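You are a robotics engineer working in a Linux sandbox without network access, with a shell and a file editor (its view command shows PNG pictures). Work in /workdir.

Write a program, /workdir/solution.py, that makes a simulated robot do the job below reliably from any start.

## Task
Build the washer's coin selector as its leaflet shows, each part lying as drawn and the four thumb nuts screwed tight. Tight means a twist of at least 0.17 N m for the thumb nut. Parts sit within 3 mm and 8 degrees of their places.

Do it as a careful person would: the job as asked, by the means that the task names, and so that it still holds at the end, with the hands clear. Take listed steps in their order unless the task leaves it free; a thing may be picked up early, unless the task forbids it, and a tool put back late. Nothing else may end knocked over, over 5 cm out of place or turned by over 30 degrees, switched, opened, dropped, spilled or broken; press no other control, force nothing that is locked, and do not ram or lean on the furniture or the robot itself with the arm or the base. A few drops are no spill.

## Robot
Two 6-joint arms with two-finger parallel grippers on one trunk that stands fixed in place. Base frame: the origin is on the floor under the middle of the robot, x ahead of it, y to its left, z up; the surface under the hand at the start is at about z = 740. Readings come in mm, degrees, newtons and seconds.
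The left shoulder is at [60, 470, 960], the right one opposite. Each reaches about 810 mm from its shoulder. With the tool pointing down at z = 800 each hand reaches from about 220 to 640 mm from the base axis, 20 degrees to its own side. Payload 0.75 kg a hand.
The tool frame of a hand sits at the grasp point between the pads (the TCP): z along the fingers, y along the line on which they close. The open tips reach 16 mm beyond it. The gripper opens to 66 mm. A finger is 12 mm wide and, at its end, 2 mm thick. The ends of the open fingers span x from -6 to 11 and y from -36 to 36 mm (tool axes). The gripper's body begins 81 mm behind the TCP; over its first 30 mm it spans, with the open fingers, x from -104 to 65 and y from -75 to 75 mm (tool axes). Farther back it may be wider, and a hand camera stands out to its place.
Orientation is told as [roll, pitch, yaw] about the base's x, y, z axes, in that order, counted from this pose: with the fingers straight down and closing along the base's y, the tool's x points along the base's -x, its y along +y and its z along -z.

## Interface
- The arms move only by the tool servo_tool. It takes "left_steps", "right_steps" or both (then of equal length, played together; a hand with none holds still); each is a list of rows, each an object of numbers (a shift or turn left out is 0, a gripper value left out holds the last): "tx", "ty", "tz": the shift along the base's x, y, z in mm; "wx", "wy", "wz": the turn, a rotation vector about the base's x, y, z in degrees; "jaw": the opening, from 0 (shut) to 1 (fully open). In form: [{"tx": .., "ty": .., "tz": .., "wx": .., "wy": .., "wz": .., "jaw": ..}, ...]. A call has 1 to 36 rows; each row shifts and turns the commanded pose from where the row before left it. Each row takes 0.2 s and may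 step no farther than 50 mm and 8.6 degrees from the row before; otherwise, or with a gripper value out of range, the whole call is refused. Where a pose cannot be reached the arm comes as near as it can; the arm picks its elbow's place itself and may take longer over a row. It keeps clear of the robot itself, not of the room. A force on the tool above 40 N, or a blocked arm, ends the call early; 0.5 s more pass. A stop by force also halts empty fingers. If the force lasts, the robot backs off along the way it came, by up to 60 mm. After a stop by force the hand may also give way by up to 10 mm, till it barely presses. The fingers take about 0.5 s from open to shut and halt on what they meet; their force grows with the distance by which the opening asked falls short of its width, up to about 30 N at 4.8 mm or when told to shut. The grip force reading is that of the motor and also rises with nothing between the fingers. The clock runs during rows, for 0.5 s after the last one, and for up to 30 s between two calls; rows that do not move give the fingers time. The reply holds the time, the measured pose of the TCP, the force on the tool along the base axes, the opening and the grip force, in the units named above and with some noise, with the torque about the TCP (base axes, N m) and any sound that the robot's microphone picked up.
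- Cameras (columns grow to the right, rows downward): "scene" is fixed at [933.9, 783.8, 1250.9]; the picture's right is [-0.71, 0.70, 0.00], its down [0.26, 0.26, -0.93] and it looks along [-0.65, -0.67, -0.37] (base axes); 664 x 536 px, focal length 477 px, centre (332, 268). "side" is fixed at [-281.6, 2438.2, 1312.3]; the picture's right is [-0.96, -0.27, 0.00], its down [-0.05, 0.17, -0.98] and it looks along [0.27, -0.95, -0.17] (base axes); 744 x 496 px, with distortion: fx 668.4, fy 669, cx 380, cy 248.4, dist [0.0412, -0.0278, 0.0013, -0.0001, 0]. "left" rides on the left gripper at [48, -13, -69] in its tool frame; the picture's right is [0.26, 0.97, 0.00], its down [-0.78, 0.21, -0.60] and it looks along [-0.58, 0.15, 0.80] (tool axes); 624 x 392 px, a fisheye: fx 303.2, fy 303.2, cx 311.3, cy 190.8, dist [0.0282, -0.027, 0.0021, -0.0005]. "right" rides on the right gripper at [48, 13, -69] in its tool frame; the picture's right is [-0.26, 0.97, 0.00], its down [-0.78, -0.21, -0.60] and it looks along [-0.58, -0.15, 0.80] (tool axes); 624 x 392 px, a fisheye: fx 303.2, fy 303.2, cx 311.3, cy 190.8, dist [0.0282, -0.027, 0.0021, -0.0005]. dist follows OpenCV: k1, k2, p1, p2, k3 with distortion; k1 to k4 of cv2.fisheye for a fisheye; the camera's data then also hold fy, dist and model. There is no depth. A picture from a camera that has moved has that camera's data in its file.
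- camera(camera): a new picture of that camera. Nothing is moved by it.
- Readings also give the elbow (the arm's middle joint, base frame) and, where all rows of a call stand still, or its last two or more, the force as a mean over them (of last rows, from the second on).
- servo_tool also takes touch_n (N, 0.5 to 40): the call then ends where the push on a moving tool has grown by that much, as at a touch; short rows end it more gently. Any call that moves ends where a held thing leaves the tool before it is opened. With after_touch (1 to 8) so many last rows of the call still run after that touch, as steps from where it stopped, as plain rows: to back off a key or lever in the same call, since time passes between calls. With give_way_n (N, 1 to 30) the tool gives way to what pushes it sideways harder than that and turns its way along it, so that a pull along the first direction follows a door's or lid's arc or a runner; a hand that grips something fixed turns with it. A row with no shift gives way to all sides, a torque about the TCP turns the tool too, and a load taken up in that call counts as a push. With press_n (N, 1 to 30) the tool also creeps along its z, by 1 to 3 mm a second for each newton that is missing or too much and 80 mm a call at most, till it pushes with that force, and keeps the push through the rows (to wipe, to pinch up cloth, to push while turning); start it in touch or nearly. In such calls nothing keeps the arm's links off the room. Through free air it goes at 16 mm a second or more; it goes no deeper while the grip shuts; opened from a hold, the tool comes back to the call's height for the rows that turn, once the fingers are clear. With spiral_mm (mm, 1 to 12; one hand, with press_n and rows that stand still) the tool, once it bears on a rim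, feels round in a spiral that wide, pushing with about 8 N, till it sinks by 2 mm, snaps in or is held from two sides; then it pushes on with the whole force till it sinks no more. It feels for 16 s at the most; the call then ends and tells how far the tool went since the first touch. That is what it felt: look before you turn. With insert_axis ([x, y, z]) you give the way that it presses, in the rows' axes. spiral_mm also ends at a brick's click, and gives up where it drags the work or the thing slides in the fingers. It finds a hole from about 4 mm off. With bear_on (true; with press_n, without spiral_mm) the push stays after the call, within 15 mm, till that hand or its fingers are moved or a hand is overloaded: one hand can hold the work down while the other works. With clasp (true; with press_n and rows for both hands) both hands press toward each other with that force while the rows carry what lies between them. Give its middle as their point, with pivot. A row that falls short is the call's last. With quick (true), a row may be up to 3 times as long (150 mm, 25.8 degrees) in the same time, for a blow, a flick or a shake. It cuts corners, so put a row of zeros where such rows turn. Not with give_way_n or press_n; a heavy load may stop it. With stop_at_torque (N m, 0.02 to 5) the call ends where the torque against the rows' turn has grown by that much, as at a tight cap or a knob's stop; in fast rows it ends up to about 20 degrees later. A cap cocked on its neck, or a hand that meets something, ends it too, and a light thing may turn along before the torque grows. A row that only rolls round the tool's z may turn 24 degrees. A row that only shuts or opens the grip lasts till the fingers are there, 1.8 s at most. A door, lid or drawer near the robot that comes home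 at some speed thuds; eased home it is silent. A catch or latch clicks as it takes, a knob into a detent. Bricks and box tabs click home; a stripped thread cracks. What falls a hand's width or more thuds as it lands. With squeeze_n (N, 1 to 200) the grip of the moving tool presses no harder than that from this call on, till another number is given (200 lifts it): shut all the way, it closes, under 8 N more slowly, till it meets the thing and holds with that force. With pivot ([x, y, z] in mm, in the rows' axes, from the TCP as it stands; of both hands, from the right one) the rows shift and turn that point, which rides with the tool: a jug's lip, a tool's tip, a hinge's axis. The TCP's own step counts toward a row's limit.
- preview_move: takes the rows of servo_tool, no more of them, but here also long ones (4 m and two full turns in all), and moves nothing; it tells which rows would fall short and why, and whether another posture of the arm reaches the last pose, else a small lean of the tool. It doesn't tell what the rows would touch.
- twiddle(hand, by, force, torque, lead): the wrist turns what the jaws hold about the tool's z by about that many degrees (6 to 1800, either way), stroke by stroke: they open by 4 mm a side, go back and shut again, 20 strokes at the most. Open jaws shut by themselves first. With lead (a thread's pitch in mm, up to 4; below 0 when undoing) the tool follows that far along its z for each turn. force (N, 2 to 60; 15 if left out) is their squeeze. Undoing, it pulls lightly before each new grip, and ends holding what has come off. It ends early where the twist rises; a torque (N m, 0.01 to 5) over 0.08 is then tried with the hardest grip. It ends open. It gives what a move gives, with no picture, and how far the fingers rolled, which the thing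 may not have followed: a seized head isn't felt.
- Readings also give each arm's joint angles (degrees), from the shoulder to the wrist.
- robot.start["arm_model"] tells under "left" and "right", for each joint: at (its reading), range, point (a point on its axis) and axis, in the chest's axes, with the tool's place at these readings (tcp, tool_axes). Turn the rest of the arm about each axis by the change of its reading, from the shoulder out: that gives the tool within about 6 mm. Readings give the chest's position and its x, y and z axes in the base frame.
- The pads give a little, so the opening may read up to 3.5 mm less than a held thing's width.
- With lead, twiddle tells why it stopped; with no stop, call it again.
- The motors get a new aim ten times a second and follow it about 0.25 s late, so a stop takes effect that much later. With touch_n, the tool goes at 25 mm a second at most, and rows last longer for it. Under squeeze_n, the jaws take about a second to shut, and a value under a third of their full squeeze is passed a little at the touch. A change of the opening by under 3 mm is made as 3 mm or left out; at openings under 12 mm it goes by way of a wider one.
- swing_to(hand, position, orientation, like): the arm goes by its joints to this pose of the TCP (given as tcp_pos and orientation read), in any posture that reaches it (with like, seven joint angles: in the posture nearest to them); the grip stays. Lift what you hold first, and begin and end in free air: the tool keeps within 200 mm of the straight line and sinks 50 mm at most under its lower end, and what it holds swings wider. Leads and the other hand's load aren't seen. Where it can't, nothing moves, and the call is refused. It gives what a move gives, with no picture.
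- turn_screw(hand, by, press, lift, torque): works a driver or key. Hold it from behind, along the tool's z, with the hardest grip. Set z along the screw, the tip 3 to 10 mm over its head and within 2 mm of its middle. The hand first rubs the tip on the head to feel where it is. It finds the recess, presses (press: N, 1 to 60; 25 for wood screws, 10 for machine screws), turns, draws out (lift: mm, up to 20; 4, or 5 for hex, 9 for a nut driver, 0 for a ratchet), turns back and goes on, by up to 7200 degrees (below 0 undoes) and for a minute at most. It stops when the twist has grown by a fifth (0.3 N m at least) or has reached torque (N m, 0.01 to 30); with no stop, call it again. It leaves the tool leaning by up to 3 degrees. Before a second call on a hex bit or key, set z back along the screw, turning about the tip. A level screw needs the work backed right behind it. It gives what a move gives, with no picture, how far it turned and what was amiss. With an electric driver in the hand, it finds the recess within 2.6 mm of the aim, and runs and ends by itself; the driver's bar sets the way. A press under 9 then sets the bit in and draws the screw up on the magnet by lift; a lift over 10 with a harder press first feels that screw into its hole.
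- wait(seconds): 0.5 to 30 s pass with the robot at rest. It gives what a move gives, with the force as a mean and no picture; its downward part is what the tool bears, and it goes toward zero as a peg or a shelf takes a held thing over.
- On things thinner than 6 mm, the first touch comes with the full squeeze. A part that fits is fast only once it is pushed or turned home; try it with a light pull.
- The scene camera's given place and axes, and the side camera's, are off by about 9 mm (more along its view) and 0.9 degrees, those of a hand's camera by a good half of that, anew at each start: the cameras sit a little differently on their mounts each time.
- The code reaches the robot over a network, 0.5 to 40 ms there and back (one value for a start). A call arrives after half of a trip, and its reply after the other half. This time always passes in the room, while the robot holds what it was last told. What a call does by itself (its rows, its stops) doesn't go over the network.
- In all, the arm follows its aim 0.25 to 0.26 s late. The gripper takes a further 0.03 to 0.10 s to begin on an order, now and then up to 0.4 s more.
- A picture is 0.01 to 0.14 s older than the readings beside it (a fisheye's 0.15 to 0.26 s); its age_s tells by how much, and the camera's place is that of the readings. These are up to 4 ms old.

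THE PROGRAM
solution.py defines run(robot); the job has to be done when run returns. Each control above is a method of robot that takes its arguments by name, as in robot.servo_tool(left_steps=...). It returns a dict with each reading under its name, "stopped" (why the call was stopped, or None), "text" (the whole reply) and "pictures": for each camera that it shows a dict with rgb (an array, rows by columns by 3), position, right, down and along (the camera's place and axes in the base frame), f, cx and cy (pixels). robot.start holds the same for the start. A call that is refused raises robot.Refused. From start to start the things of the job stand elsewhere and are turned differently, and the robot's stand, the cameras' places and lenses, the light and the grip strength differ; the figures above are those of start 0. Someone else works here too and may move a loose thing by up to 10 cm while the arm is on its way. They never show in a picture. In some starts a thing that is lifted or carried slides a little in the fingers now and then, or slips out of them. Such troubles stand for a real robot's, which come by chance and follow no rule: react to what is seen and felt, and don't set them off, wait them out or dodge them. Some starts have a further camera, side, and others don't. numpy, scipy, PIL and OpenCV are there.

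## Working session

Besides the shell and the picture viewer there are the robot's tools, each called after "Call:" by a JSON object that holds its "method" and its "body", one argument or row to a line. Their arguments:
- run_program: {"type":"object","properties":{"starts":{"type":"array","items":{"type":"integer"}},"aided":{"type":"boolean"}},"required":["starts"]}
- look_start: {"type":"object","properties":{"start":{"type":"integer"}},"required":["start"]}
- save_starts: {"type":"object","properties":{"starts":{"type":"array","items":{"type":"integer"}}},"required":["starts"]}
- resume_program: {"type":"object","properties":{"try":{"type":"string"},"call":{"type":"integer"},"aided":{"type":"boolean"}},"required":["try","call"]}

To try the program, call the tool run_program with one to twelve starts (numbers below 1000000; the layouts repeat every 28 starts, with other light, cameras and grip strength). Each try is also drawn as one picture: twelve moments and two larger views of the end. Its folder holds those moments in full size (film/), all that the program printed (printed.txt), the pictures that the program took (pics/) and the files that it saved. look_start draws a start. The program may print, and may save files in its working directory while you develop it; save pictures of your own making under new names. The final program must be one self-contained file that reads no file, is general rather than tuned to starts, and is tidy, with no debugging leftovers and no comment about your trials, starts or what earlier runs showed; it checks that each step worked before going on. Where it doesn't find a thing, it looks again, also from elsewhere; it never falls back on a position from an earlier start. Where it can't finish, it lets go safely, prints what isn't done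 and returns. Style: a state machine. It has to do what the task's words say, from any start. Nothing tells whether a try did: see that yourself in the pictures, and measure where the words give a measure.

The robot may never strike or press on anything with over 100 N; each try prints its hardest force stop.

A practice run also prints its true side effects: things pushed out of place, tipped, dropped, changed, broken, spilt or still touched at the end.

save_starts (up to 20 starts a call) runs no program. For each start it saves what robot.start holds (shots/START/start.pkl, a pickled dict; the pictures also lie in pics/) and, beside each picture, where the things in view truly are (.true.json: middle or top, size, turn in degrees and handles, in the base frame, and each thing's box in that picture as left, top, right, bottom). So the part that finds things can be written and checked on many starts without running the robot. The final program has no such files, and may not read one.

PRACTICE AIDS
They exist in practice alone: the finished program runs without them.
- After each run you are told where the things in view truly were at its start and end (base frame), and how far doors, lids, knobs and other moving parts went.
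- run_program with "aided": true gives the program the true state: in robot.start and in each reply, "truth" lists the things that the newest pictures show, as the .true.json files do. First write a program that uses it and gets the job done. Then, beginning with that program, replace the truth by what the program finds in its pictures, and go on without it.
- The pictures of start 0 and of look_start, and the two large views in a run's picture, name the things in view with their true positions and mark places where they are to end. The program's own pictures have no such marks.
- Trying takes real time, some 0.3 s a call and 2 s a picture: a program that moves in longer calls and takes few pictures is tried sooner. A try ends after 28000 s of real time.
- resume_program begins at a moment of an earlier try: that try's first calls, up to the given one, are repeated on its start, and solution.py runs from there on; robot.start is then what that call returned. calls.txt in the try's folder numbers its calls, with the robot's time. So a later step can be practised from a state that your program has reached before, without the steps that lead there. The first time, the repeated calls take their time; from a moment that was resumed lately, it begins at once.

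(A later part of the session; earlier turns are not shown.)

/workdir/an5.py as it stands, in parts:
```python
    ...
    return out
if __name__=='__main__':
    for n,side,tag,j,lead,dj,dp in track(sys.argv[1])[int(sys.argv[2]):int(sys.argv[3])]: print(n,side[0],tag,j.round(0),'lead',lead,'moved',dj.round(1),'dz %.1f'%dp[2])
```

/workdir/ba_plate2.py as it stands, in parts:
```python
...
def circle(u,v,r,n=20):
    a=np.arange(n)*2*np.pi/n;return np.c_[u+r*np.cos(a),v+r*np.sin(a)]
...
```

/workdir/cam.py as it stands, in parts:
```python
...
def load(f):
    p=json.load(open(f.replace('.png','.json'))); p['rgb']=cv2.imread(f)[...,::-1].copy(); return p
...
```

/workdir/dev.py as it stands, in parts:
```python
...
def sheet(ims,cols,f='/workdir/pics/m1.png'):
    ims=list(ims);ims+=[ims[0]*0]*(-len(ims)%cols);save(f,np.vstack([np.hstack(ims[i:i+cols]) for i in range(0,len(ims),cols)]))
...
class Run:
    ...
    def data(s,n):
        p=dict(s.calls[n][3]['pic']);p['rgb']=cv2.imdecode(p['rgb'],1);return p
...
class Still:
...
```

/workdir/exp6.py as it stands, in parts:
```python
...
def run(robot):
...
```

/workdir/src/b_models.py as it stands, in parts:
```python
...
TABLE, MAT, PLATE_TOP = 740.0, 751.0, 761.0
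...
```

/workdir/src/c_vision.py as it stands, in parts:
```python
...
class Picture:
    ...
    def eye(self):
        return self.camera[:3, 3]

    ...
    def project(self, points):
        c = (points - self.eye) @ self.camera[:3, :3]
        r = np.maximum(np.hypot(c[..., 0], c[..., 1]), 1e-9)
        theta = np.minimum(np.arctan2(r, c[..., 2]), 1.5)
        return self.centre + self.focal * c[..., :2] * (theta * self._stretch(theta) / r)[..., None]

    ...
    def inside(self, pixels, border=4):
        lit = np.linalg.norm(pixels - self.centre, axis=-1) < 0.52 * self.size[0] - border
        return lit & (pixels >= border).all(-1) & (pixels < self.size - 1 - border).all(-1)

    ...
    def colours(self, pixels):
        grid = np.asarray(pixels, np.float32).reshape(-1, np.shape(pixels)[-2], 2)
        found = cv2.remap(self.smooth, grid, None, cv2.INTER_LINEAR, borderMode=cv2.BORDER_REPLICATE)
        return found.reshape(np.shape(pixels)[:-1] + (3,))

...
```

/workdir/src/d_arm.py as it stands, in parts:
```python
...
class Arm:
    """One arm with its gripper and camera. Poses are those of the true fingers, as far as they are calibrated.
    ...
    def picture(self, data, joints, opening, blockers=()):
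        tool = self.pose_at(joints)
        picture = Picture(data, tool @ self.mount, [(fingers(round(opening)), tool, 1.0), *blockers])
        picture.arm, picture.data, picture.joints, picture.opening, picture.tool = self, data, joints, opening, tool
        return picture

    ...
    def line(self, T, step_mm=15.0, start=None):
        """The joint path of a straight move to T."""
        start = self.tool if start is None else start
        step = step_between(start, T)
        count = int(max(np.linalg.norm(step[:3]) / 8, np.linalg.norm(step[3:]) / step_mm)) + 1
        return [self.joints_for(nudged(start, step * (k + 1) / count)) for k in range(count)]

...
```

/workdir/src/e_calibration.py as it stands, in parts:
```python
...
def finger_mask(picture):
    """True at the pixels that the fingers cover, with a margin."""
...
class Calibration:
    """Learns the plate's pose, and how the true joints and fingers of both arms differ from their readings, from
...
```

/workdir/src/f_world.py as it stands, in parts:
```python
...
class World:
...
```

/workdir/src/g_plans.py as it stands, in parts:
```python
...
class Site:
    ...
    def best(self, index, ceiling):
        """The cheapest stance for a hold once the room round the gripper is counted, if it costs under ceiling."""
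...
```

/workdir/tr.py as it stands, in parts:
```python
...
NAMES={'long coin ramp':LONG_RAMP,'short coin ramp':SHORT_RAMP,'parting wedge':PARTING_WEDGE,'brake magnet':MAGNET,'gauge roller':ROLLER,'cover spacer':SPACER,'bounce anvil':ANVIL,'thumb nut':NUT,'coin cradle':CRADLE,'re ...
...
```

```bash
cd /workdir && cat src/e_calibration.py src/f_world.py src/g_plans.py
```

```text
# ------------------------------------------------------------------------------------------------ calibration

def find_mount(arm, pictures):
    """Finds where the camera sits against the open fingers, from the mean of pictures with various backgrounds."""
    opening = pictures[0].opening
    mean = Picture({**pictures[0].data, "rgb": np.mean([p.rgb for p in pictures], axis=0)}, arm.given_mount)
    shape = finger_edges(opening)
    points, pixels, normals, _ = mean.trace(shape, np.eye(4))
    cores = mean.project(np.array([3, opening / 2 + 3, -5]) * np.c_[np.ones(len(points)), np.sign(points[:, 1]), np.ones(len(points))])
    outward = 4 * normals * np.sign(((pixels - cores) * normals).sum(1, keepdims=True))
    steps = np.arange(-19.5, 20, 1.5)
    offsets = np.stack(np.meshgrid(steps[3:-3], steps[3:-3], steps), -1).reshape(-1, 3)
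    tried = mean.project(points[None, ::2] + offsets[:, None])
    outer, inner = (np.log(mean.colours(tried + k * outward[::2]).max(-1) + 25) for k in (1, -1))
    best = offsets[np.clip(outer - inner, -0.7, 0.7).mean(1).argmax()]
    fit = fit_pose(shape, [mean], pose(t=best), stiffness(0.35, 6), (8, 6, 4, 3, 2), np.eye(4))
    note("mount", arm.side, step_between(np.eye(4), fit.T), fit.score)  #D
    if fit.score > 0.7:
        arm.mount = inverse(fit.T) @ arm.given_mount
    return fit.score > 0.7


class TopView:
    """A picture redrawn as seen from straight above, true to scale at height z. Rows run along x, columns along y."""

    def __init__(self, picture, z, mm, reach):
        centre = picture.onto(picture.centre + [0, -70], z)
        steps = np.arange(-reach, reach + mm / 2, mm)
        self.points = np.stack(np.meshgrid(centre[0] + steps, centre[1] + steps, [z], indexing="ij"), -1)[:, :, 0]
        pixels = picture.project(self.points)
        self.rgb = picture.colours(pixels)
        self.seen = picture.inside(pixels) & ~np.take(finger_mask(picture), np.ravel_multi_index(
            np.moveaxis(pixels.round().astype(int), -1, 0)[::-1], picture.rgb.shape[:2], mode="clip"))
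        self.mm = mm


def finger_mask(picture):
    """True at the pixels that the fingers cover, with a margin."""
    mask = np.zeros(picture.rgb.shape[:2], np.uint8)
    for solid in fingers(round(picture.opening)).solids:
        a, b = solid.corners[:, None, None], solid.corners[None, :, None]
        points = (a + (b - a) * np.linspace(0, 0.5, 4)[:, None]).reshape(-1, 3)
        hull = cv2.convexHull(picture.project(carry(picture.tool, points)).round().astype(np.int32))
        cv2.fillConvexPoly(mask, hull, 1)
    return cv2.dilate(mask, np.ones((9, 9))) > 0


def greenness(rgb):
    return (rgb[..., 1] - rgb[..., 0]) / (rgb[..., 1] + rgb[..., 0] + 20)


def guess_plate(picture):
    """The pose of the grey, plate-sized patch in the green mat, with a score from 0 to 1."""
    view = TopView(picture, PLATE_TOP, 4.0, 320)
    green = np.clip((greenness(view.rgb) - 0.02) / 0.06, 0, 1) * view.seen
    grey = np.clip(3.5 - 10 * np.ptp(view.rgb, axis=2) / (view.rgb.max(2) + 20), 0, 1) * (1 - green) * view.seen
    best = (0.0, np.eye(4))
    grid = np.stack(np.meshgrid(*[np.arange(-35, 36) * view.mm] * 2, [0], indexing="ij"), -1)[:, :, 0]
    for turn in range(-110, -69, 5):
        outside = (np.abs(grid @ spin(turn * EZ))[..., :2] - [97, 67]).max(-1)
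        inner, outer = (((outside > low) & (outside < low + 18)).astype(np.float32) for low in (-20, 2))
        shares = [cv2.filter2D(layer.astype(np.float32), -1, ring / ring.sum(), borderType=cv2.BORDER_CONSTANT)
                  for layer, ring in ((grey - green, inner), (green, outer))]
        score = np.minimum(*shares) + 0.5 * (shares[0] + shares[1])
        if score.max() / 2 > best[0]:
            best = (score.max() / 2, pose(spin(turn * EZ), view.points[np.unravel_index(score.argmax(), score.shape)]))
    return best


def search_plate(picture, guess, spread, tries):
    """Fits the plate from a rough guess, then from poses scattered round the best so far by `spread` mm."""
    random = np.random.default_rng(0)
    best = Fit(guess)
    for attempt in range(tries):
        scatter = random.normal(size=6) * spread * [0.3, 0.3, 0.3, 0.5, 0.5, 0.8] * (attempt > 0)
        start = picture.best_shift(PLATE, nudged(best.T if attempt % 2 else guess, scatter), int(2 * spread))[1]
        fit = fit_pose(PLATE, [picture], start, stiffness(3, 10), (12, 8, 6, 4, 3, 2))
        best = fit if fit.score > best.score else best
        if best.score > 0.5 and attempt >= 2:
            break
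    return best


class Calibration:
    """Learns the plate's pose, and how the true joints and fingers of both arms differ from their readings, from
    sightings of the plate."""

    ARM_SPREAD = [2.0] * 6 + [0.3] * 3 + [1.2] * 3
    NOISE = np.diag([0.08] * 3 + [0.25] * 3) ** 2

    def __init__(self, arms):
        self.arms, self.sightings, self.plate = arms, [], None
        self.state = np.zeros(6 + 12 * len(arms))
        self.prior = 1 / np.array([0.05, 0.05, 20, 100, 100, 1.0] + self.ARM_SPREAD * len(arms)) ** 2

    def count(self, arm):
        return sum(sighting[0] is arm for sighting in self.sightings)

    def add(self, picture, fit):
        if self.plate is None:
            self.plate = self.first_plate = pose(spin(heading(fit.T[:, 0]) * EZ), [*fit.T[:2, 3], PLATE_TOP])
        self.sightings.append((picture.arm, picture.joints, inverse(picture.tool) @ fit.T,
                               np.linalg.inv(fit.covariance + self.NOISE)))
        for _ in range(4 if self.count(picture.arm) < 4 else 1):
            self.improve()

    def improve(self):
        information, gradient = np.diag(self.prior), self.prior * self.state
        for arm, joints, plate_in_tool, weight in self.sightings:
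            flange, slopes = forward(arm.shoulder, joints + arm.offsets)
            seen = flange @ arm.flange @ plate_in_tool
            error = step_between(self.plate, seen)
            J, first = np.zeros((6, len(self.state))), 6 + 12 * self.arms.index(arm)
            J[:, :6] = -np.eye(6)
            J[:, first:first + 12] = lever(seen[:3, 3] - flange[:3, 3]) @ np.c_[slopes, np.kron(np.eye(2), flange[:3, :3])]
            if self.count(arm) > 4:
                weight = weight / (1 + error @ weight @ error / 30)
            information = information + J.T @ weight @ J
            gradient = gradient + J.T @ weight @ error
        self.state -= np.linalg.solve(information, gradient)
        self.plate = nudged(self.first_plate, self.state[:6])
        for arm, values in zip(self.arms, self.state[6:].reshape(-1, 12)):
            arm.offsets, arm.flange = values[:6], nudged(np.eye(4), values[6:])


# ------------------------------------------------------------------------------------------------ what is where

class Thing:
    """A part at the pose T. `seat` is its pose on the plate once it has been fitted there."""

    def __init__(self, kind, T, score=0.0):
        self.kind, self.T, self.score, self.seat = kind, T, score, None


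@lru_cache(maxsize=None)
def cloud_of(shape_or_solid):
    """Points all over a shape, for finding how near the gripper comes to it."""
    solids = getattr(shape_or_solid, "solids", [shape_or_solid])
    rims = [solid.edges[:, :3] for solid in solids]
    return np.vstack(rims + [(rim[::2] + solid.middle) / 2 + (rim[::2] - solid.middle) * EZ / 2 for rim, solid in zip(rims, solids)])


def sheet_cloud(width, depth, z):
    return np.stack(np.meshgrid(np.linspace(-width / 2, width / 2, 25), np.linspace(-depth / 2, depth / 2, 18), [z]), -1).reshape(-1, 3)


PLATE_CLOUD = np.vstack([cloud_of(solid) for solid in PLATE_SOLIDS])
COVER_SHEET = sheet_cloud(194, 134, -7.0)


def body_cloud(kind):
    return np.r_[cloud_of(kind.shape), COVER_SHEET] if kind is COVER else cloud_of(kind.shape)


class World:
    def __init__(self, calibration):
        self.calibration, self.things, self.fixtures = calibration, [], []

    @property
    def plate(self):
        return self.calibration.plate

    def pose_of(self, thing):
        return thing.T if thing.seat is None else self.plate @ thing.seat

    def on_plate(self, points):
        return carry(inverse(self.plate), points)[..., :2]

    def mat_depth(self, points):
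        """How far inside the mat's border the points lie."""
        uv = self.on_plate(points)
        return np.minimum(uv - MAT_SIDES[0], MAT_SIDES[1] - uv).min(-1)

    def floor(self, points, margin=0.0):
        over_plate = (np.abs(self.on_plate(points)) < np.array([97, 67]) + margin).all(-1)
        return np.where(over_plate, PLATE_TOP, np.where(self.mat_depth(points) > -margin, MAT, TABLE))

    def cloud(self, near, reach, without=None):
        """Points on everything that stands within reach of a place."""
        parts = [carry(self.plate, PLATE_CLOUD), *self.fixtures]
        parts += [carry(self.pose_of(thing), body_cloud(thing.kind)) for thing in self.things if thing is not without]
        points = np.vstack(parts)
        return points[np.linalg.norm(points[:, :2] - near[:2], axis=1) < reach]

    def blockers(self, plate=None, without=None):
        """The parts that may hide the plate, as Picture takes them."""
        plate = self.plate if plate is None else plate
        return [(thing.kind.shape, plate @ thing.seat, 0.6) for thing in self.things
                if thing.seat is not None and thing is not without]


# ------------------------------------------------------------------------------------------------ choosing a hold

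PAD = np.array([3.3, 0.0, 13.0])
HOVER = 40.0
NO_WAY = 1e3


def lean_of(tools):
    return np.degrees(np.arccos(np.clip(-tools[..., 2, 2], -1, 1)))


def strain(arm, tools, rises=(0.0, 55.0)):
    """For a stack of tool poses: a cost that grows as the arm nears its limits there or straight above."""
    cost = 0.0
    for rise in rises:
        raised = tools.copy()
        raised[..., 2, 3] += rise
        _, dip, bend, roll, pitch, twist = np.moveaxis(arm.joints_for(raised), -1, 0)
        for margin, comfortable in ((-10.5 - dip, 6), (dip + 135, 10), (bend - 18, 18), (150 - bend, 10), (pitch - 17, 12),
                                    (120 - pitch, 8), (110 - np.abs(roll), 40), (168 - np.abs(twist), 15)):
            cost = cost + np.where(margin < 0, NO_WAY, 1.5 * np.clip(1 - margin / comfortable, 0, 1) ** 2)
    return cost


def viewpoint(arm, target, distance, turn=0.0, least_lean=-15):
    """The most upright pose that the arm takes with ease in which the target lies `distance` beyond its TCP."""
    facing = spin(EZ * heading(target - arm.shoulder))
    turns = [facing @ spin(-EY * lean) @ spin(EZ * turn) @ TOOL_DOWN for lean in range(least_lean, 66, 5)]
    tools = np.array([pose(R, target - R @ [-12, 0, distance]) for R in turns])
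    return tools[np.argmin(strain(arm, tools, [0.0]) + 0.1 * np.arange(len(tools)))]


def room(world, tool, opening, cloud):
    """How near the gripper comes to the cloud, the floor or the leaflet behind the mat; its body counts as wider."""
    hand = fingers(round(opening))
    local = carry(inverse(tool), cloud)
    corners, body = carry(tool, hand.corners), carry(tool, GRIPPER_BODY.corners)
    behind = world.on_plate(body)[:, 1] - 165 - 0.5 * (body[:, 2] - TABLE)
    gaps = [(corners[:, 2] - world.floor(corners, 3)).min(), (body[:, 2] - world.floor(body, 40)).min() - 8, -behind.max()]
    if len(local):
        gaps += [hand.distance(local).min(), GRIPPER_BODY.distance(local).min() - 3]
    return float(min(gaps))


def crowding(gap):
    return NO_WAY if gap < 0.5 else 6 * max(0.0, 1 - gap / 4) ** 2


class Hold:
    """A grip with the tool's pose in the part's frame."""

    def __init__(self, grip, tool, cost):
        self.grip, self.tool, self.cost = grip, tool, cost


def holds_of(kind, T):
    """The ways to hold a part that lies at T: each level grip, from both sides, with several leans and depths."""
    holds, up = [], T[2, :3]
    for rank, grip in enumerate(kind.grips):
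        if abs(grip.across @ up) > 0.6:
            continue
        down = unit(grip.across * (grip.across @ up) - up)
        for across in (grip.across, -grip.across):
            for lean in range(-50, 51, 5):
                z = spin(across * lean) @ down
                R = np.c_[np.cross(across, z), across, z]
                for lift, cost in ((0.0, 0.0), (2.0, 0.4), (4.0, 1.5)):
                    holds.append(Hold(grip, pose(R, grip.middle - lift * down - R @ PAD), cost + 0.3 * rank))
    return holds


def spins_of(kind, T):
    """T, and for a round part that stands on an end the poses that look the same."""
    if kind.is_round and abs(T[2, 2]) > 0.7:
        return [T @ pose(spin(EZ * turn)) for turn in range(0, 360, 15)]
    return [T]


def rolled(tools, pivots, degrees):
    """Tool poses with their closing line tipped by `degrees` about the pivots."""
    axes = unit(np.cross(tools[..., :3, 1], EZ))
    R = Rotation.from_rotvec(axes.reshape(-1, 3) * degrees, degrees=True).as_matrix().reshape(axes.shape + (3,))
    result = tools.copy()
    result[..., :3, :3] = R @ tools[..., :3, :3]
    result[..., :3, 3] = np.einsum("...ij,...j->...i", R, tools[..., :3, 3] - pivots) + pivots
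    return result


class Stance:
    """One end of a move: the part's pose, the tool's, and the opening with which the fingers come or go."""

    def __init__(self, part, tool, roll, opening, cost):
        self.part, self.tool, self.roll, self.opening, self.cost = part, tool, roll, opening, cost


class Site:
    """The costs of all holds at one end of a move, over the part's possible poses and some tipping of the tool."""

    def __init__(self, world, arm, thing, holds, poses, rolls, roll_cost, gaps):
        self.world, self.holds, self.poses, self.rolls, self.gaps = world, holds, poses, rolls, gaps
        self.cloud = world.cloud(poses[0][:3, 3], 190, thing)
        tools = np.array(poses)[None] @ np.array([hold.tool for hold in holds])[:, None]
        pads = tools[..., :3, 3] + tools[..., :3, :3] @ PAD
        self.tools = np.stack([rolled(tools, pads, roll) for roll in rolls], 2)
        self.costs = np.full(self.tools.shape[:3], NO_WAY)
        upright = self.tools[..., 2, 2] < -0.62
        self.costs[upright] = strain(arm, self.tools[upright]) + (lean_of(self.tools[upright]) / 22) ** 2
        self.costs += roll_cost * np.abs(rolls)
        self.least = self.costs.min((1, 2))

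    def best(self, index, ceiling):
        """The cheapest stance for a hold once the room round the gripper is counted, if it costs under ceiling."""
        found = None
        for flat in np.argsort(self.costs[index], axis=None)[:10]:
            variant, roll = np.unravel_index(flat, self.costs[index].shape)
            cost, tool, width = self.costs[index, variant, roll], self.tools[index, variant, roll], self.holds[index].grip.width
            for extra, gap in enumerate(self.gaps):
                if cost + 0.7 * extra >= ceiling:
                    break
                opening = min(width + gap, FULL_OPENING)
                total = cost + 0.7 * extra + crowding(room(self.world, tool, opening, self.cloud))
                if total < ceiling:
                    found, ceiling = Stance(self.poses[variant], tool, self.rolls[roll], opening, total), total
        return found


class Move:
    def __init__(self, arm, hold, pick, place):
        self.arm, self.hold, self.pick, self.place = arm, hold, pick, place
        self.cost = hold.cost + pick.cost + place.cost


def fits_part(kind, hold):
    """Whether the fingers can shut on the grip without meeting the rest of the part first."""
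    return fingers(round(hold.grip.width + 2)).distance(carry(inverse(hold.tool), body_cloud(kind))).min() > 0.4


def plan_move(world, arm, thing, T, goals, ceiling=40.0):
    """The cheapest way for this arm to take the thing from T to one of the goal poses, or None."""
    kind = thing.kind
    holds = holds_of(kind, T)
    if not holds:
        return None
    goals = [spun for goal in goals for twin in kind.twins for spun in spins_of(kind, goal @ twin)]
    tipping = [0] if kind.is_round else [0, -4, 4, -8, 8, -12, 12]
    source = Site(world, arm, thing, holds, spins_of(kind, T), tipping, 0.4, (18, 13, 9))
    target = Site(world, arm, thing, holds, goals, tipping, 1.5, (8, 5))
    least = source.least + target.least + [hold.cost for hold in holds]
    best = None
    for index in np.argsort(least)[:120]:
        hold = holds[index]
        if least[index] >= ceiling:
            break
        if fits_part(kind, hold):
            place = target.best(index, ceiling - hold.cost - source.least[index])
            pick = place and source.best(index, ceiling - hold.cost - place.cost)
            if pick:
                best = Move(arm, hold, pick, place)
                ceiling = best.cost
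    return best
```

```bash
cd /workdir && cat exp6.py exp1a.py exp2.py harness.py build.py dev.py tr.py vw.py
```

```text
def park(arm): arm.travel(pose(TOOL_DOWN,(300,430*arm.sign,940)))
def run(robot):
    arms=[Arm(robot,s) for s in('left','right')];cal=Calibration(arms);world=World(cal);pics=[]
    park(arms[1])
    for arm in arms:
        mine=[]
        for x,y in((290,20),(430,20),(430,180),(290,180),(290,340),(430,340),(430,500),(290,500)):
            arm.travel(viewpoint(arm,np.array([x,y*arm.sign,MAT]),170));mine.append(arm.look())
        find_mount(arm,mine);pics+=[arm.picture(p.data,p.joints,p.opening) for p in mine]
    g=sorted(((*guess_plate(p),p.data['call']) for p in pics if abs(p.eye[1])<330),key=lambda a:-a[0]);note('guess',[(round(float(a[0]),2),a[1][:2,3].round(),a[2]) for a in g]);guess=g[0][1]
    for arm in sorted(arms,key=lambda a:-a.sign*guess[1,3]):
        for k,(turn,lean,d,off) in enumerate(((0,0,130,(0,0)),(80,0,110,(0,0)),(-80,0,110,(0,0)),(0,30,100,(0,0)),(0,-10,80,(-20,60)))):
            plate=guess if cal.plate is None else cal.plate
            arm.travel(viewpoint(arm,plate[:3,3]+[off[0],off[1]*arm.sign,0],d,turn,lean));p=arm.look()
            if k==0: plate=guess_plate(p)[1]
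            f=search_plate(p,plate,8 if k==0 else 4,12);note('plate',arm.side,f.score,f.count,step_between(plate,f.T),arm.joints);keep('plate',p,[('plate',f.T)])
            if f.score>.45: cal.add(p,f)
        note('cal',cal.plate[:3,3],heading(cal.plate[:,0]),cal.state[6:])
        for y in(20,180,340,500):
            arm.travel(viewpoint(arm,np.array([cal.plate[0,3]+110,y*arm.sign,MAT]),170,0,10));pics.append(arm.look())
        park(arm)
    pickle.dump(dict(plate=cal.plate,arms=[(a.offsets,a.flange,a.mount) for a in arms],pics=[(p.arm.side,p.data['call'],p.joints,p.opening) for p in pics]),open('survey.pkl','wb'))
NAMES={'long coin ramp':LONG_RAMP,'short coin ramp':SHORT_RAMP,'parting wedge':PARTING_WEDGE,'brake magnet':MAGNET,'gauge roller':ROLLER,'cover spacer':SPACER,'bounce anvil':ANVIL,'thumb nut':NUT,'coin cradle':CRADLE,'return lever':LEVER,'counting switch':SWITCH,'selector cover':COVER}
SAFE=835.
def down(x,y,z,yaw=0,lean=0): return pose(spin(EZ*yaw)@spin(-EY*lean)@TOOL_DOWN,(x,y,z))
def park(arm): arm.travel(down(300,430*arm.sign,940),900)
def sight(world,arm,picture=None,spread=0):
    picture=picture or arm.look(world.blockers())
    f=search_plate(picture,world.plate,spread,10) if spread else fit_pose(PLATE,[picture],picture.best_shift(PLATE,world.plate,6)[1],stiffness(1,3),expected=world.plate)
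    note('sight',arm.side,f.score,f.count,step_between(world.plate,f.T));keep('plate',picture,[('plate',f.T)])
    if f.score>.45: world.calibration.add(picture,f)
    return f
def setup(robot):
    arms=[Arm(robot,s) for s in('left','right')];cal=Calibration(arms);world=World(cal)
    for t in robot.start.get('truth',[]):
        if t['name'] in NAMES: world.things.append(Thing(NAMES[t['name']],pose(spin(EZ*t['yaw']),t['centre'])))
    park(arms[1])
    for arm in arms:
        s=arm.sign;pics=[]
        for x,y in((280,480),(420,480),(420,280),(260,280),(260,60),(400,60)):
            arm.travel(down(x,y*s,910),900);pics.append(arm.look())
        find_mount(arm,pics);pics=[arm.picture(p.data,p.joints,p.opening) for p in pics]
        sc,T,p=max(((*guess_plate(p),p) for p in pics[-3:]),key=lambda a:a[0]);f=search_plate(p,T,8,12);note('plate',sc,f.score,f.T[:3,3]);cal.add(p,f)
        out=unit(cal.plate[:3,3]-arm.shoulder);az=heading(out)
        for k,(yaw,lean,z) in enumerate(((0,10,850),(80,0,850),(-80,0,850),(0,30,830))):
            T=pose(spin(EZ*az)@spin(-EY*(lean+8))@spin(EZ*yaw)@TOOL_DOWN,[*(cal.plate[:2,3]-out[:2]*(75-2*lean)),z]);arm.travel(T,830);sight(world,arm,spread=4 if k<3 else 0)
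        note('cal',cal.plate[:3,3],heading(cal.plate[:,0]),cal.state[6:]);park(arm)
    return world,arms
def locate(world,thing,pic,span,sd=3.):
    k=thing.kind;ray=unit(thing.T[:3,3]-pic.eye)
    c=sorted((pic.best_shift(k.shape,thing.T@pose(spin(EZ*a)),span) for a in((0,) if k.is_round else(0,-6,6))),key=lambda c:-c[0])[0][1]
    way=unit(c[:3,3]-pic.eye);c[:3,3]=pic.eye+way*(thing.T[2,3]-pic.eye[2])/way[2]
    f=fit_pose(k.shape,[pic],c,stiffness([.5,.5,8],[10,10,sd]));note('locate',k.name,f.score,f.count,step_between(thing.T,f.T));keep('locate',pic,[(k,f.T)]);return f
def centred(kind,hold,part):
    """part pose in the tool frame after the pads have squared it"""
    a=part[:3,:3]@hold.grip.across;m=carry(part,hold.grip.middle)
    if kind.is_round:
        z=part[:3,2];R=aligning(z,z*[1,0,1])
    else: R=aligning(a,EY*np.sign(a[1]))
    return pose(R@part[:3,:3],R@(part[:3,3]-m)+m*[1,0,1])
def pick(world,arm,thing,goals):
    m=plan_move(world,arm,thing,thing.T,goals);k=thing.kind
    arm.travel(shifted(m.pick.tool,HOVER*EZ),SAFE,m.pick.opening+8 if m.pick.opening<58 else 66)
    rel=inverse(thing.T)@m.pick.tool
    f=locate(world,thing,arm.look(),30,1.);thing.T=f.T if not k.is_round else pose(thing.T[:3,:3],f.T[:3,3])
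    arm.follow(arm.line(shifted(thing.T@rel,16*EZ),8),m.pick.opening)
    f=locate(world,thing,arm.look(),6,1.);thing.T=f.T if not k.is_round else pose(thing.T[:3,:3],f.T[:3,3])
    T=thing.T@rel;arm.follow(arm.line(T,5));arm.settle(T,1.3,3)
    before=arm.tool;arm.set_opening(0);note('grip',arm.opening,m.hold.grip.width,arm.reply[arm.side+'_finger_force'],step_between(before,arm.tool))
    arm.held=centred(k,m.hold,inverse(before)@thing.T)
    arm.follow(arm.line(shifted(arm.tool,25*EZ),8));in_hand(world,arm,thing,arm.look())
    return m
def in_hand(world,arm,thing,pic):
    k=thing.kind;T=pic.tool@arm.held
    f=fit_pose(k.shape,[pic],T,stiffness([1.5,2.5,1.5],[1.2,.4,1.0],pic.tool[:3,:3]));new=inverse(pic.tool)@f.T
    note('in hand',k.name,f.score,f.count,step_between(arm.held,new),'pos',new[:3,3]);keep('hand',pic,[(k,f.T)])
    if f.score>.35: arm.held=new
def target_for(kind,arm,goal,planned_tool):
    if kind.is_round:
        part=planned_tool@arm.held;R=aligning(part[:3,2],goal[:3,2]*np.sign(part[:3,2]@goal[:3,2]))
        return pose(R@part[:3,:3],goal[:3,3])@inverse(arm.held)
    return goal@inverse(arm.held)
def aim(world,arm,thing,m,seat):
    k=thing.kind;pic=arm.look(world.blockers());in_hand(world,arm,thing,pic)
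    pic.blockers.append((k.shape,pic.tool@arm.held,1.));rel=inverse(world.plate)@m.place.part;f=sight(world,arm,pic)
    plate=world.plate
    if f.score>.45: plate=arm.pose_at(pic.joints)@inverse(pic.tool)@f.T
    return target_for(k,arm,plate@rel,m.place.tool)
def report(arm,thing,T,tag):
    e=step_between(T@arm.held,arm.tool@arm.held);note(tag,thing.kind.name,'part err',e,'F',arm.reply[arm.side+'_force'],'w',arm.opening);return e
def place2(world,arm,thing,m,seat):
    k=thing.kind;T=target_for(k,arm,m.place.part,m.place.tool)
    catch=k.catch-(seat[2,3]-k.half_height if k is NUT else COVER_TOP-4 if k is COVER else 0)
    arm.travel(shifted(T,(catch+14)*EZ),SAFE+(15 if k.catch>20 else 0))
    T=aim(world,arm,thing,m,seat);H=shifted(T,(catch+5)*EZ);arm.follow(arm.line(H,5))
    for attempt in range(3):
        T=aim(world,arm,thing,m,seat);H=shifted(T,(catch+2)*EZ);arm.settle(H,0.9,5);report(arm,thing,H,'above')
        arm.follow(arm.line(shifted(T,(catch-7)*EZ),2.5));e=report(arm,thing,T,'down')
        T2=aim(world,arm,thing,m,seat);e=report(arm,thing,T2,'seen')
        if k is NUT: return T
        if e[5]<catch-3.5: break
        if attempt==1:
            arm.servo([{}]*3,press_n=5,spiral_mm=3,insert_axis=[0,0,-1]);e=report(arm,thing,T,'spiral')
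            arm.relax();e=report(arm,thing,T,'relaxed')
            if e[5]<catch-3.5: break
        arm.follow(arm.line(shifted(T,(catch+3)*EZ),4))
    arm.follow(arm.line(shifted(T,-1*EZ),4));e=report(arm,thing,T,'down2')
    arm.servo([{}]*4,press_n=5,insert_axis=[0,0,-1]);e=report(arm,thing,T,'pressed')
    T2=aim(world,arm,thing,m,seat);e=report(arm,thing,T2,'seen')
    arm.relax();e=report(arm,thing,T,'relaxed')
    arm.set_opening(m.place.opening);report(arm,thing,T,'opened');arm.follow(arm.line(shifted(arm.tool,45*EZ),8))
    pic=arm.look(world.blockers());S=world.plate@seat;f=fit_pose(k.shape,[pic],S,stiffness(2,2));note('check',k.name,f.score,step_between(S,f.T));keep('check',pic,[(k,f.T)])
    thing.seat=seat
def add_truth(world,robot):
    for e in _log:
        if e[0]=='camera':
            for t in e[3].get('truth',[]):
                if t['name'] in NAMES and not any(np.linalg.norm(q.T[:3,3]-t['centre'])<5 for q in world.things): world.things.append(Thing(NAMES[t['name']],pose(spin(EZ*t['yaw']),t['centre'])))
def choose(world,arms,kind,seat):
    plans=[(plan_move(world,a,t,t.T,[world.plate@seat]),t) for a in arms for t in world.things if t.kind is kind and t.seat is None]
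    plans=[p for p in plans if p[0]]
    if not plans: note('no plan',kind.name);return None,None
    m,thing=min(plans,key=lambda p:p[0].cost);arm=m.arm;note('=====',kind.name,arm.side,m.cost,'lean',angle(m.place.tool[:3,2],-EZ))
    other=arms[1-arms.index(arm)]
    if abs(other.tool[1,3])<380: park(other)
    return pick(world,arm,thing,[world.plate@seat]),thing
def run(robot):
    world,arms=setup(robot);add_truth(world,robot)
    for k in (SPACER,COVER):
        for seat in k.seats:
            m,thing=choose(world,arms,k,seat)
            if m: place2(world,m.arm,thing,m,seat)
    for seat in NUT.seats[2:3]:
        m,thing=choose(world,arms,NUT,seat);arm=m.arm
        T=place2(world,arm,thing,m,seat)
        for by,kw in((180,dict(lead=1)),(720,dict(lead=1))):
            arm.take_in(robot.twiddle(hand=arm.side,by=by,**kw));report(arm,thing,T,'twiddled');pic=arm.look()
            note([t for t in _log[-1][3].get('truth',[]) if 'nut' in t['name']])


# ================================================================ development harness
import pickle, time, traceback
np.set_printoptions(precision=2, suppress=True, linewidth=220)
_log = []; _notes = []; _t0 = time.time(); _calls = [0]
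def note(*a):
    line = f"[{_calls[0]}] " + " ".join(f"{x:.2f}" if isinstance(x, (float, np.floating)) else str(x) for x in a)
    if not _notes: _notes.append(open("notes.txt", "w"))
    _notes[0].write(line + "\n"); _notes[0].flush()
def keep(tag, picture, items=()):
    _log.append(("keep", tag, _calls[0], picture.data.get("call"), picture.camera, picture.tool, picture.opening, [(getattr(k, "name", k), T) for k, T in items]))
class Spy:
    def __init__(self, robot): self._r = robot; self.start = robot.start; self.Refused = robot.Refused; self.truth = {}
    def __getattr__(self, name):
        f = getattr(self._r, name)
        def call(**k):
            r = f(**k); _calls[0] += 1
            q = {a: b for a, b in r.items() if a != "pictures"}
            for cam, p in (r.get("pictures") or {}).items():
                p["call"] = _calls[0]
                q["pic"] = {**p, "rgb": cv2.imencode(".jpg", p["rgb"], [cv2.IMWRITE_JPEG_QUALITY, 97, cv2.IMWRITE_JPEG_SAMPLING_FACTOR, cv2.IMWRITE_JPEG_SAMPLING_FACTOR_444])[1]}
            _log.append((name, _calls[0], k, q))
            extra = [l for l in r["text"].split("\n") if not l.startswith(("left_", "right_", "time_s", "chest", "head pan")) and "joints allow" not in l and "stops so far" not in l]
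            if name != "camera" and (extra or r["stopped"]): note("   >>", name, " | ".join(extra)[:400])
            return r
        return call
_run = run
def run(robot):
    try: _run(Spy(robot))
    except BaseException:
        note(traceback.format_exc()); print(traceback.format_exc()[-700:])
    finally:
        pickle.dump(_log, open("log.pkl", "wb")); print(f"calls {_calls[0]} real {time.time() - _t0:.0f} cpu {time.process_time():.0f}")
import glob,sys
src=''.join(open(f).read() for f in sorted(glob.glob('/workdir/src/*.py')))
if sys.argv[1:]==['final']: src=''.join(l for l in src.splitlines(True) if not l.rstrip().endswith('#D'))
else: src+=''.join('\n\n'+open(f).read() for f in sys.argv[1:])+open('/workdir/harness.py').read()
compile(src,'solution.py','exec');open('/workdir/solution.py','w').write(src);print(len(src.splitlines()),'lines')
"""exec the sources into this namespace + drawing helpers"""
import glob as _g, pickle, json, time, sys, glob
from scipy.optimize import least_squares
for _f in sorted(_g.glob('/workdir/src/*.py')): exec(compile(open(_f).read(),_f,'exec'))
np.set_printoptions(precision=2,suppress=True,linewidth=200)
def save(f,im): cv2.imwrite(f,np.ascontiguousarray(im[...,::-1]))
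def loadpic(f):
    p=json.load(open(f.replace('.png','.json'))); p['rgb']=cv2.imread(f)[...,::-1].copy(); return p
def camT(p): return pose(Rotation.from_matrix(np.array([p['right'],p['down'],p['along']]).T).as_matrix(),p['position'])
def overlay(pic,items,z=2,crop=None,size=None,text=None,r=1.0):
    if crop is not None:
        (u,v),half=crop;z=size/(2*half);o=np.array([u-half,v-half])
        im=cv2.warpAffine(pic.rgb,np.array([[z,0,-o[0]*z],[0,z,-o[1]*z]]),(size,size),flags=cv2.INTER_CUBIC)
    else:
        o=np.array([-.5+.5/z]*2);im=cv2.resize(pic.rgb,None,fx=z,fy=z,interpolation=cv2.INTER_CUBIC)
    for shape,T in items:
        _,px,_,sil=pic.trace(shape,T)
        for p,s in zip(px,sil): cv2.circle(im,tuple(int(a) for a in (p-o)*z*16),int(16*r),(255,0,255) if s else (0,255,255),-1,cv2.LINE_AA,4)
    im=np.ascontiguousarray(im[::-1,::-1])
    if text:
        for i,l in enumerate(text.split('\n')): cv2.putText(im,l,(3,13+14*i),0,.45,(0,0,0),3);cv2.putText(im,l,(3,13+14*i),0,.45,(255,255,255),1)
    return im
def sheet(ims,cols,f='/workdir/pics/m1.png'):
    ims=list(ims);ims+=[ims[0]*0]*(-len(ims)%cols);save(f,np.vstack([np.hstack(ims[i:i+cols]) for i in range(0,len(ims),cols)]))
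def note(*a): print(*[f"{x:.2f}" if isinstance(x,(float,np.floating)) else x for x in a])
def keep(*a,**k): pass
class Run:
    def __init__(s,d):
        s.log=pickle.load(open(d+'/log.pkl','rb'));s.calls={e[1]:e for e in s.log if e[0]!='keep'};s.keeps=[e for e in s.log if e[0]=='keep']
    def data(s,n):
        p=dict(s.calls[n][3]['pic']);p['rgb']=cv2.imdecode(p['rgb'],1);return p
    def picture(s,k):
        p=Picture(s.data(k[3]),k[4],[(fingers(round(k[6])),k[5],1.)]);p.tool=k[5];p.opening=k[6];p.data=s.data(k[3]);return p
    def items(s,k): return [(PLATE if n=='plate' else [q for q in KINDS if q.name==n][0].shape,T) for n,T in k[7]]
class Still:
    def __init__(s,n): s.start=pickle.load(open(f'/workdir/shots/{n}/start.pkl','rb'))
from dev import *
NAMES={'long coin ramp':LONG_RAMP,'short coin ramp':SHORT_RAMP,'parting wedge':PARTING_WEDGE,'brake magnet':MAGNET,'gauge roller':ROLLER,'cover spacer':SPACER,'bounce anvil':ANVIL,'thumb nut':NUT,'coin cradle':CRADLE,'return lever':LEVER,'counting switch':SWITCH,'selector cover':COVER}
def truth(s):
    T={}
    for f in glob.glob(f'/workdir/shots/{s%28}/pics/*.true.json'):
        for t in json.load(open(f))['things']: T[(t['name'],tuple(t['centre']))]=t
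    return list(T.values())
def mkworld(s):
    r=Still(s);arms=[Arm(r,h) for h in('left','right')];w=World(Calibration(arms))
    for t in truth(s):
        th=Thing(NAMES[t['name']],pose(spin(EZ*t['yaw']),t['centre']));th.tilt=t['tilt'];w.things.append(th)
    c=[t for t in w.things if t.kind is COVER][0].T[:3,3];w.calibration.plate=pose(spin(-90*EZ),[c[0]-50,c[1]-275,761])
    return w,arms
"""vw.py run_dir mode calls...   mode: crop / full / raw"""
from dev import *
r=Run('runs/'+sys.argv[1]);mode=sys.argv[2];ims=[]
for n in sys.argv[3:]:
    n,_,tag=n.partition(':');ks=[k for k in r.keeps if k[3]==int(n) and(not tag or k[1]==tag)]
    if not ks:
        im=np.ascontiguousarray(r.data(int(n))['rgb'][::-1,::-1]);ims.append(im if mode!='crop' else cv2.resize(im,(400,400)));continue
    p=r.picture(ks[0]);items=[i for k in ks for i in r.items(k)];txt=f"{n} "+' '.join(k[1] for k in ks)
    if mode=='crop':
        S,T=items[0];c=T[:3,3];ims.append(overlay(p,items,crop=(p.project(c),(min(S.reach,100)+12)*303/np.linalg.norm(c-p.eye)),size=400,text=txt))
    else: ims.append(overlay(p,items if mode=='full' else [],z=1,text=txt,r=.6))
sheet(ims,min(len(ims),4 if mode=='crop' else 2 if len(ims)<5 else 3))
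```

```bash
cd /workdir && cat > sv.py <<'EOF'
from tr import *
class Survey:
    def __init__(s,n,run='017'):
        d=f'/workdir/runs/{run}_start{n}';s.run=Run(d);S=pickle.load(open(d+'/survey.pkl','rb'))
        class R: pass
        r=R();r.start=Still(n%28).start
        s.arms=[Arm(r,h) for h in('left','right')]
        for a,(o,f,m) in zip(s.arms,S['arms']): a.offsets,a.flange,a.mount=o,f,m
        s.world=World(Calibration(s.arms));s.world.calibration.plate=S['plate']
        s.pics=[s.arms[side=='right'].picture(s.run.data(c),j,o) for side,c,j,o in S['pics']]
        T={}
        for e in s.run.log:
            if e[0]=='camera':
                for t in e[3].get('truth',[]): T[(t['name'],tuple(np.round(t['centre'],0)))]=t
        s.truth=list(T.values())
def mosaic(pics,z,mm=1.,xr=(180,780),yr=(-680,680)):
    xs=np.arange(xr[1],xr[0],-mm);ys=np.arange(yr[1],yr[0],-mm)
    P=np.stack(np.meshgrid(xs,ys,[z],indexing='ij'),-1)[:,:,0];out=np.zeros(P.shape,np.uint8);best=np.full(P.shape[:2],1e9)
    for p in pics:
        px=p.project(P);ok=p.inside(px);m=finger_mask(p);q=np.clip(px.round().astype(int),0,p.size-1);ok&=~m[q[...,1],q[...,0]]
        d=np.linalg.norm(P-p.eye,axis=2);d=d*d/(p.eye[2]-z);ok&=d<best;out[ok]=p.colours(px)[ok];best[ok]=d[ok]
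    return out
if __name__=='__main__':
    ims=[]
    for n in map(int,sys.argv[1:]):
        s=Survey(n);im=mosaic(s.pics,MAT)
        for t in s.truth:
            c=t['centre'];cv2.circle(im,(int(680-c[1]),int(780-c[0])),2,(255,0,255),-1)
        for x in range(200,780,100): cv2.putText(im,str(x),(0,780-x+4),0,.4,(255,255,0),1);cv2.line(im,(30,780-x),(40,780-x),(255,255,0))
        for y in range(-600,680,100): cv2.putText(im,str(y),(680-y-12,595),0,.4,(255,255,0),1);cv2.line(im,(680-y,570),(680-y,580),(255,255,0))
        ims.append(im);print(n,len(s.truth),sorted(set(t['name'] for t in s.truth)-set(NAMES)))
    sheet(ims,1)
EOF
python3 sv.py 0 18
```

```text
0 16 []
18 16 []
```

View /workdir/pics/m1.png

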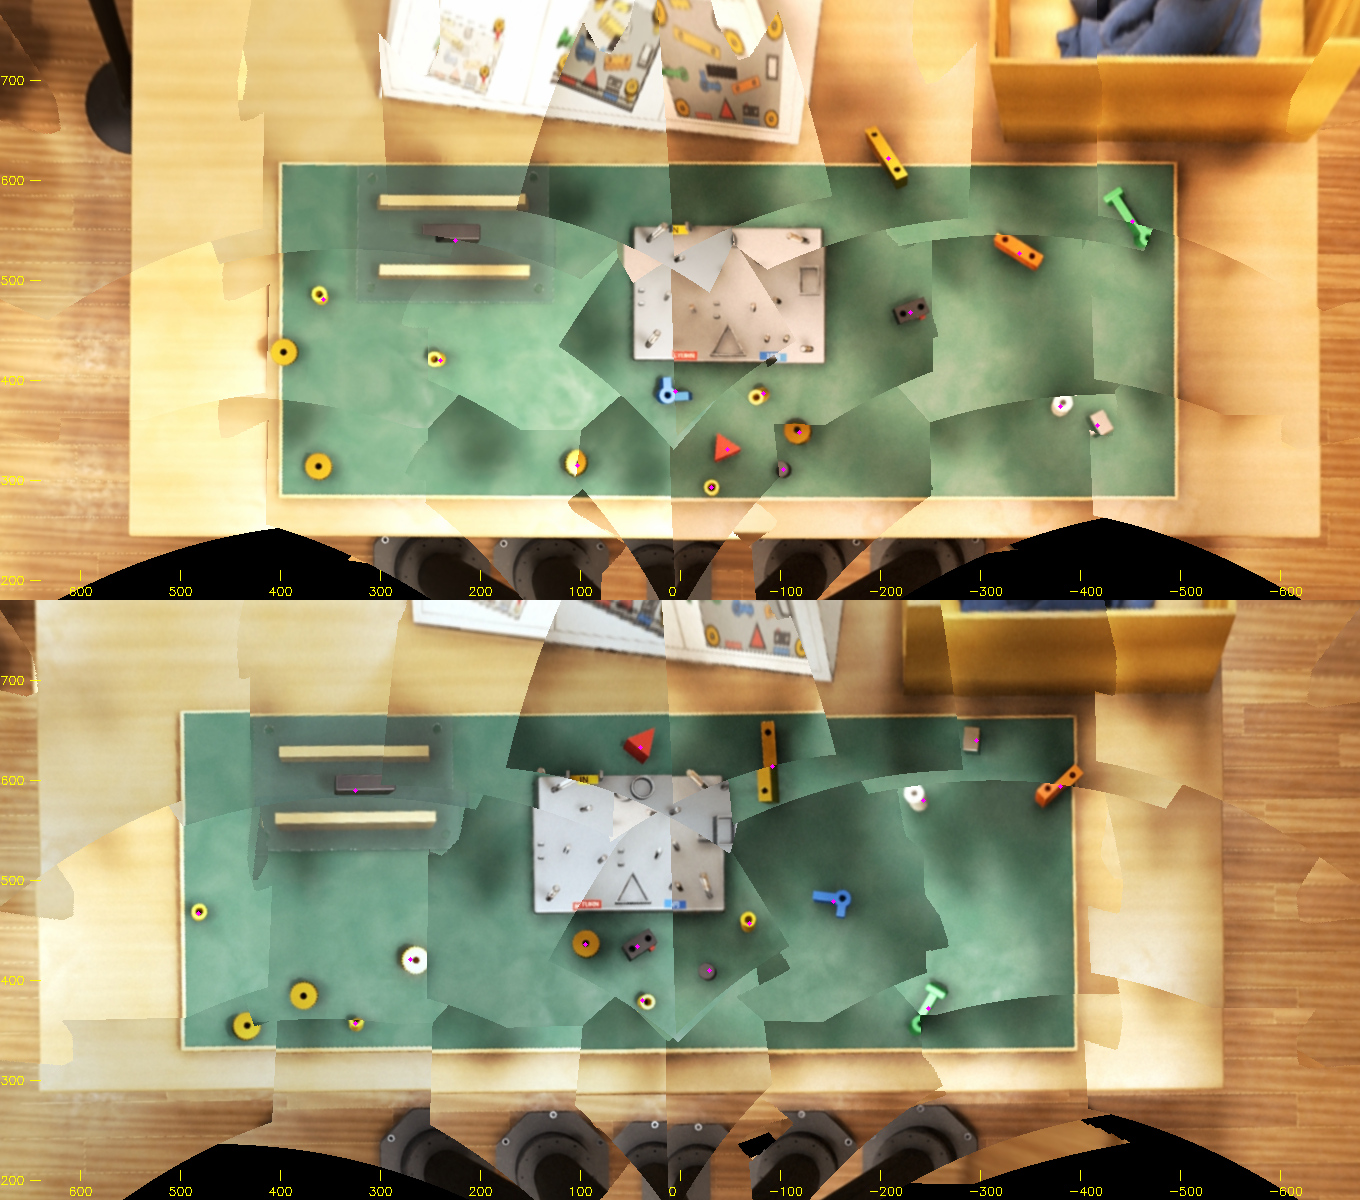

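```bash
cd /workdir && python3 sv.py 1 2 && cp pics/m1.png pics/m2.png && python3 sv.py 4 9 && cp pics/m1.png pics/m3.png && python3 sv.py 14 22
```

```text
1 16 []
2 16 []
4 17 []
9 17 []
14 16 []
22 16 []
```

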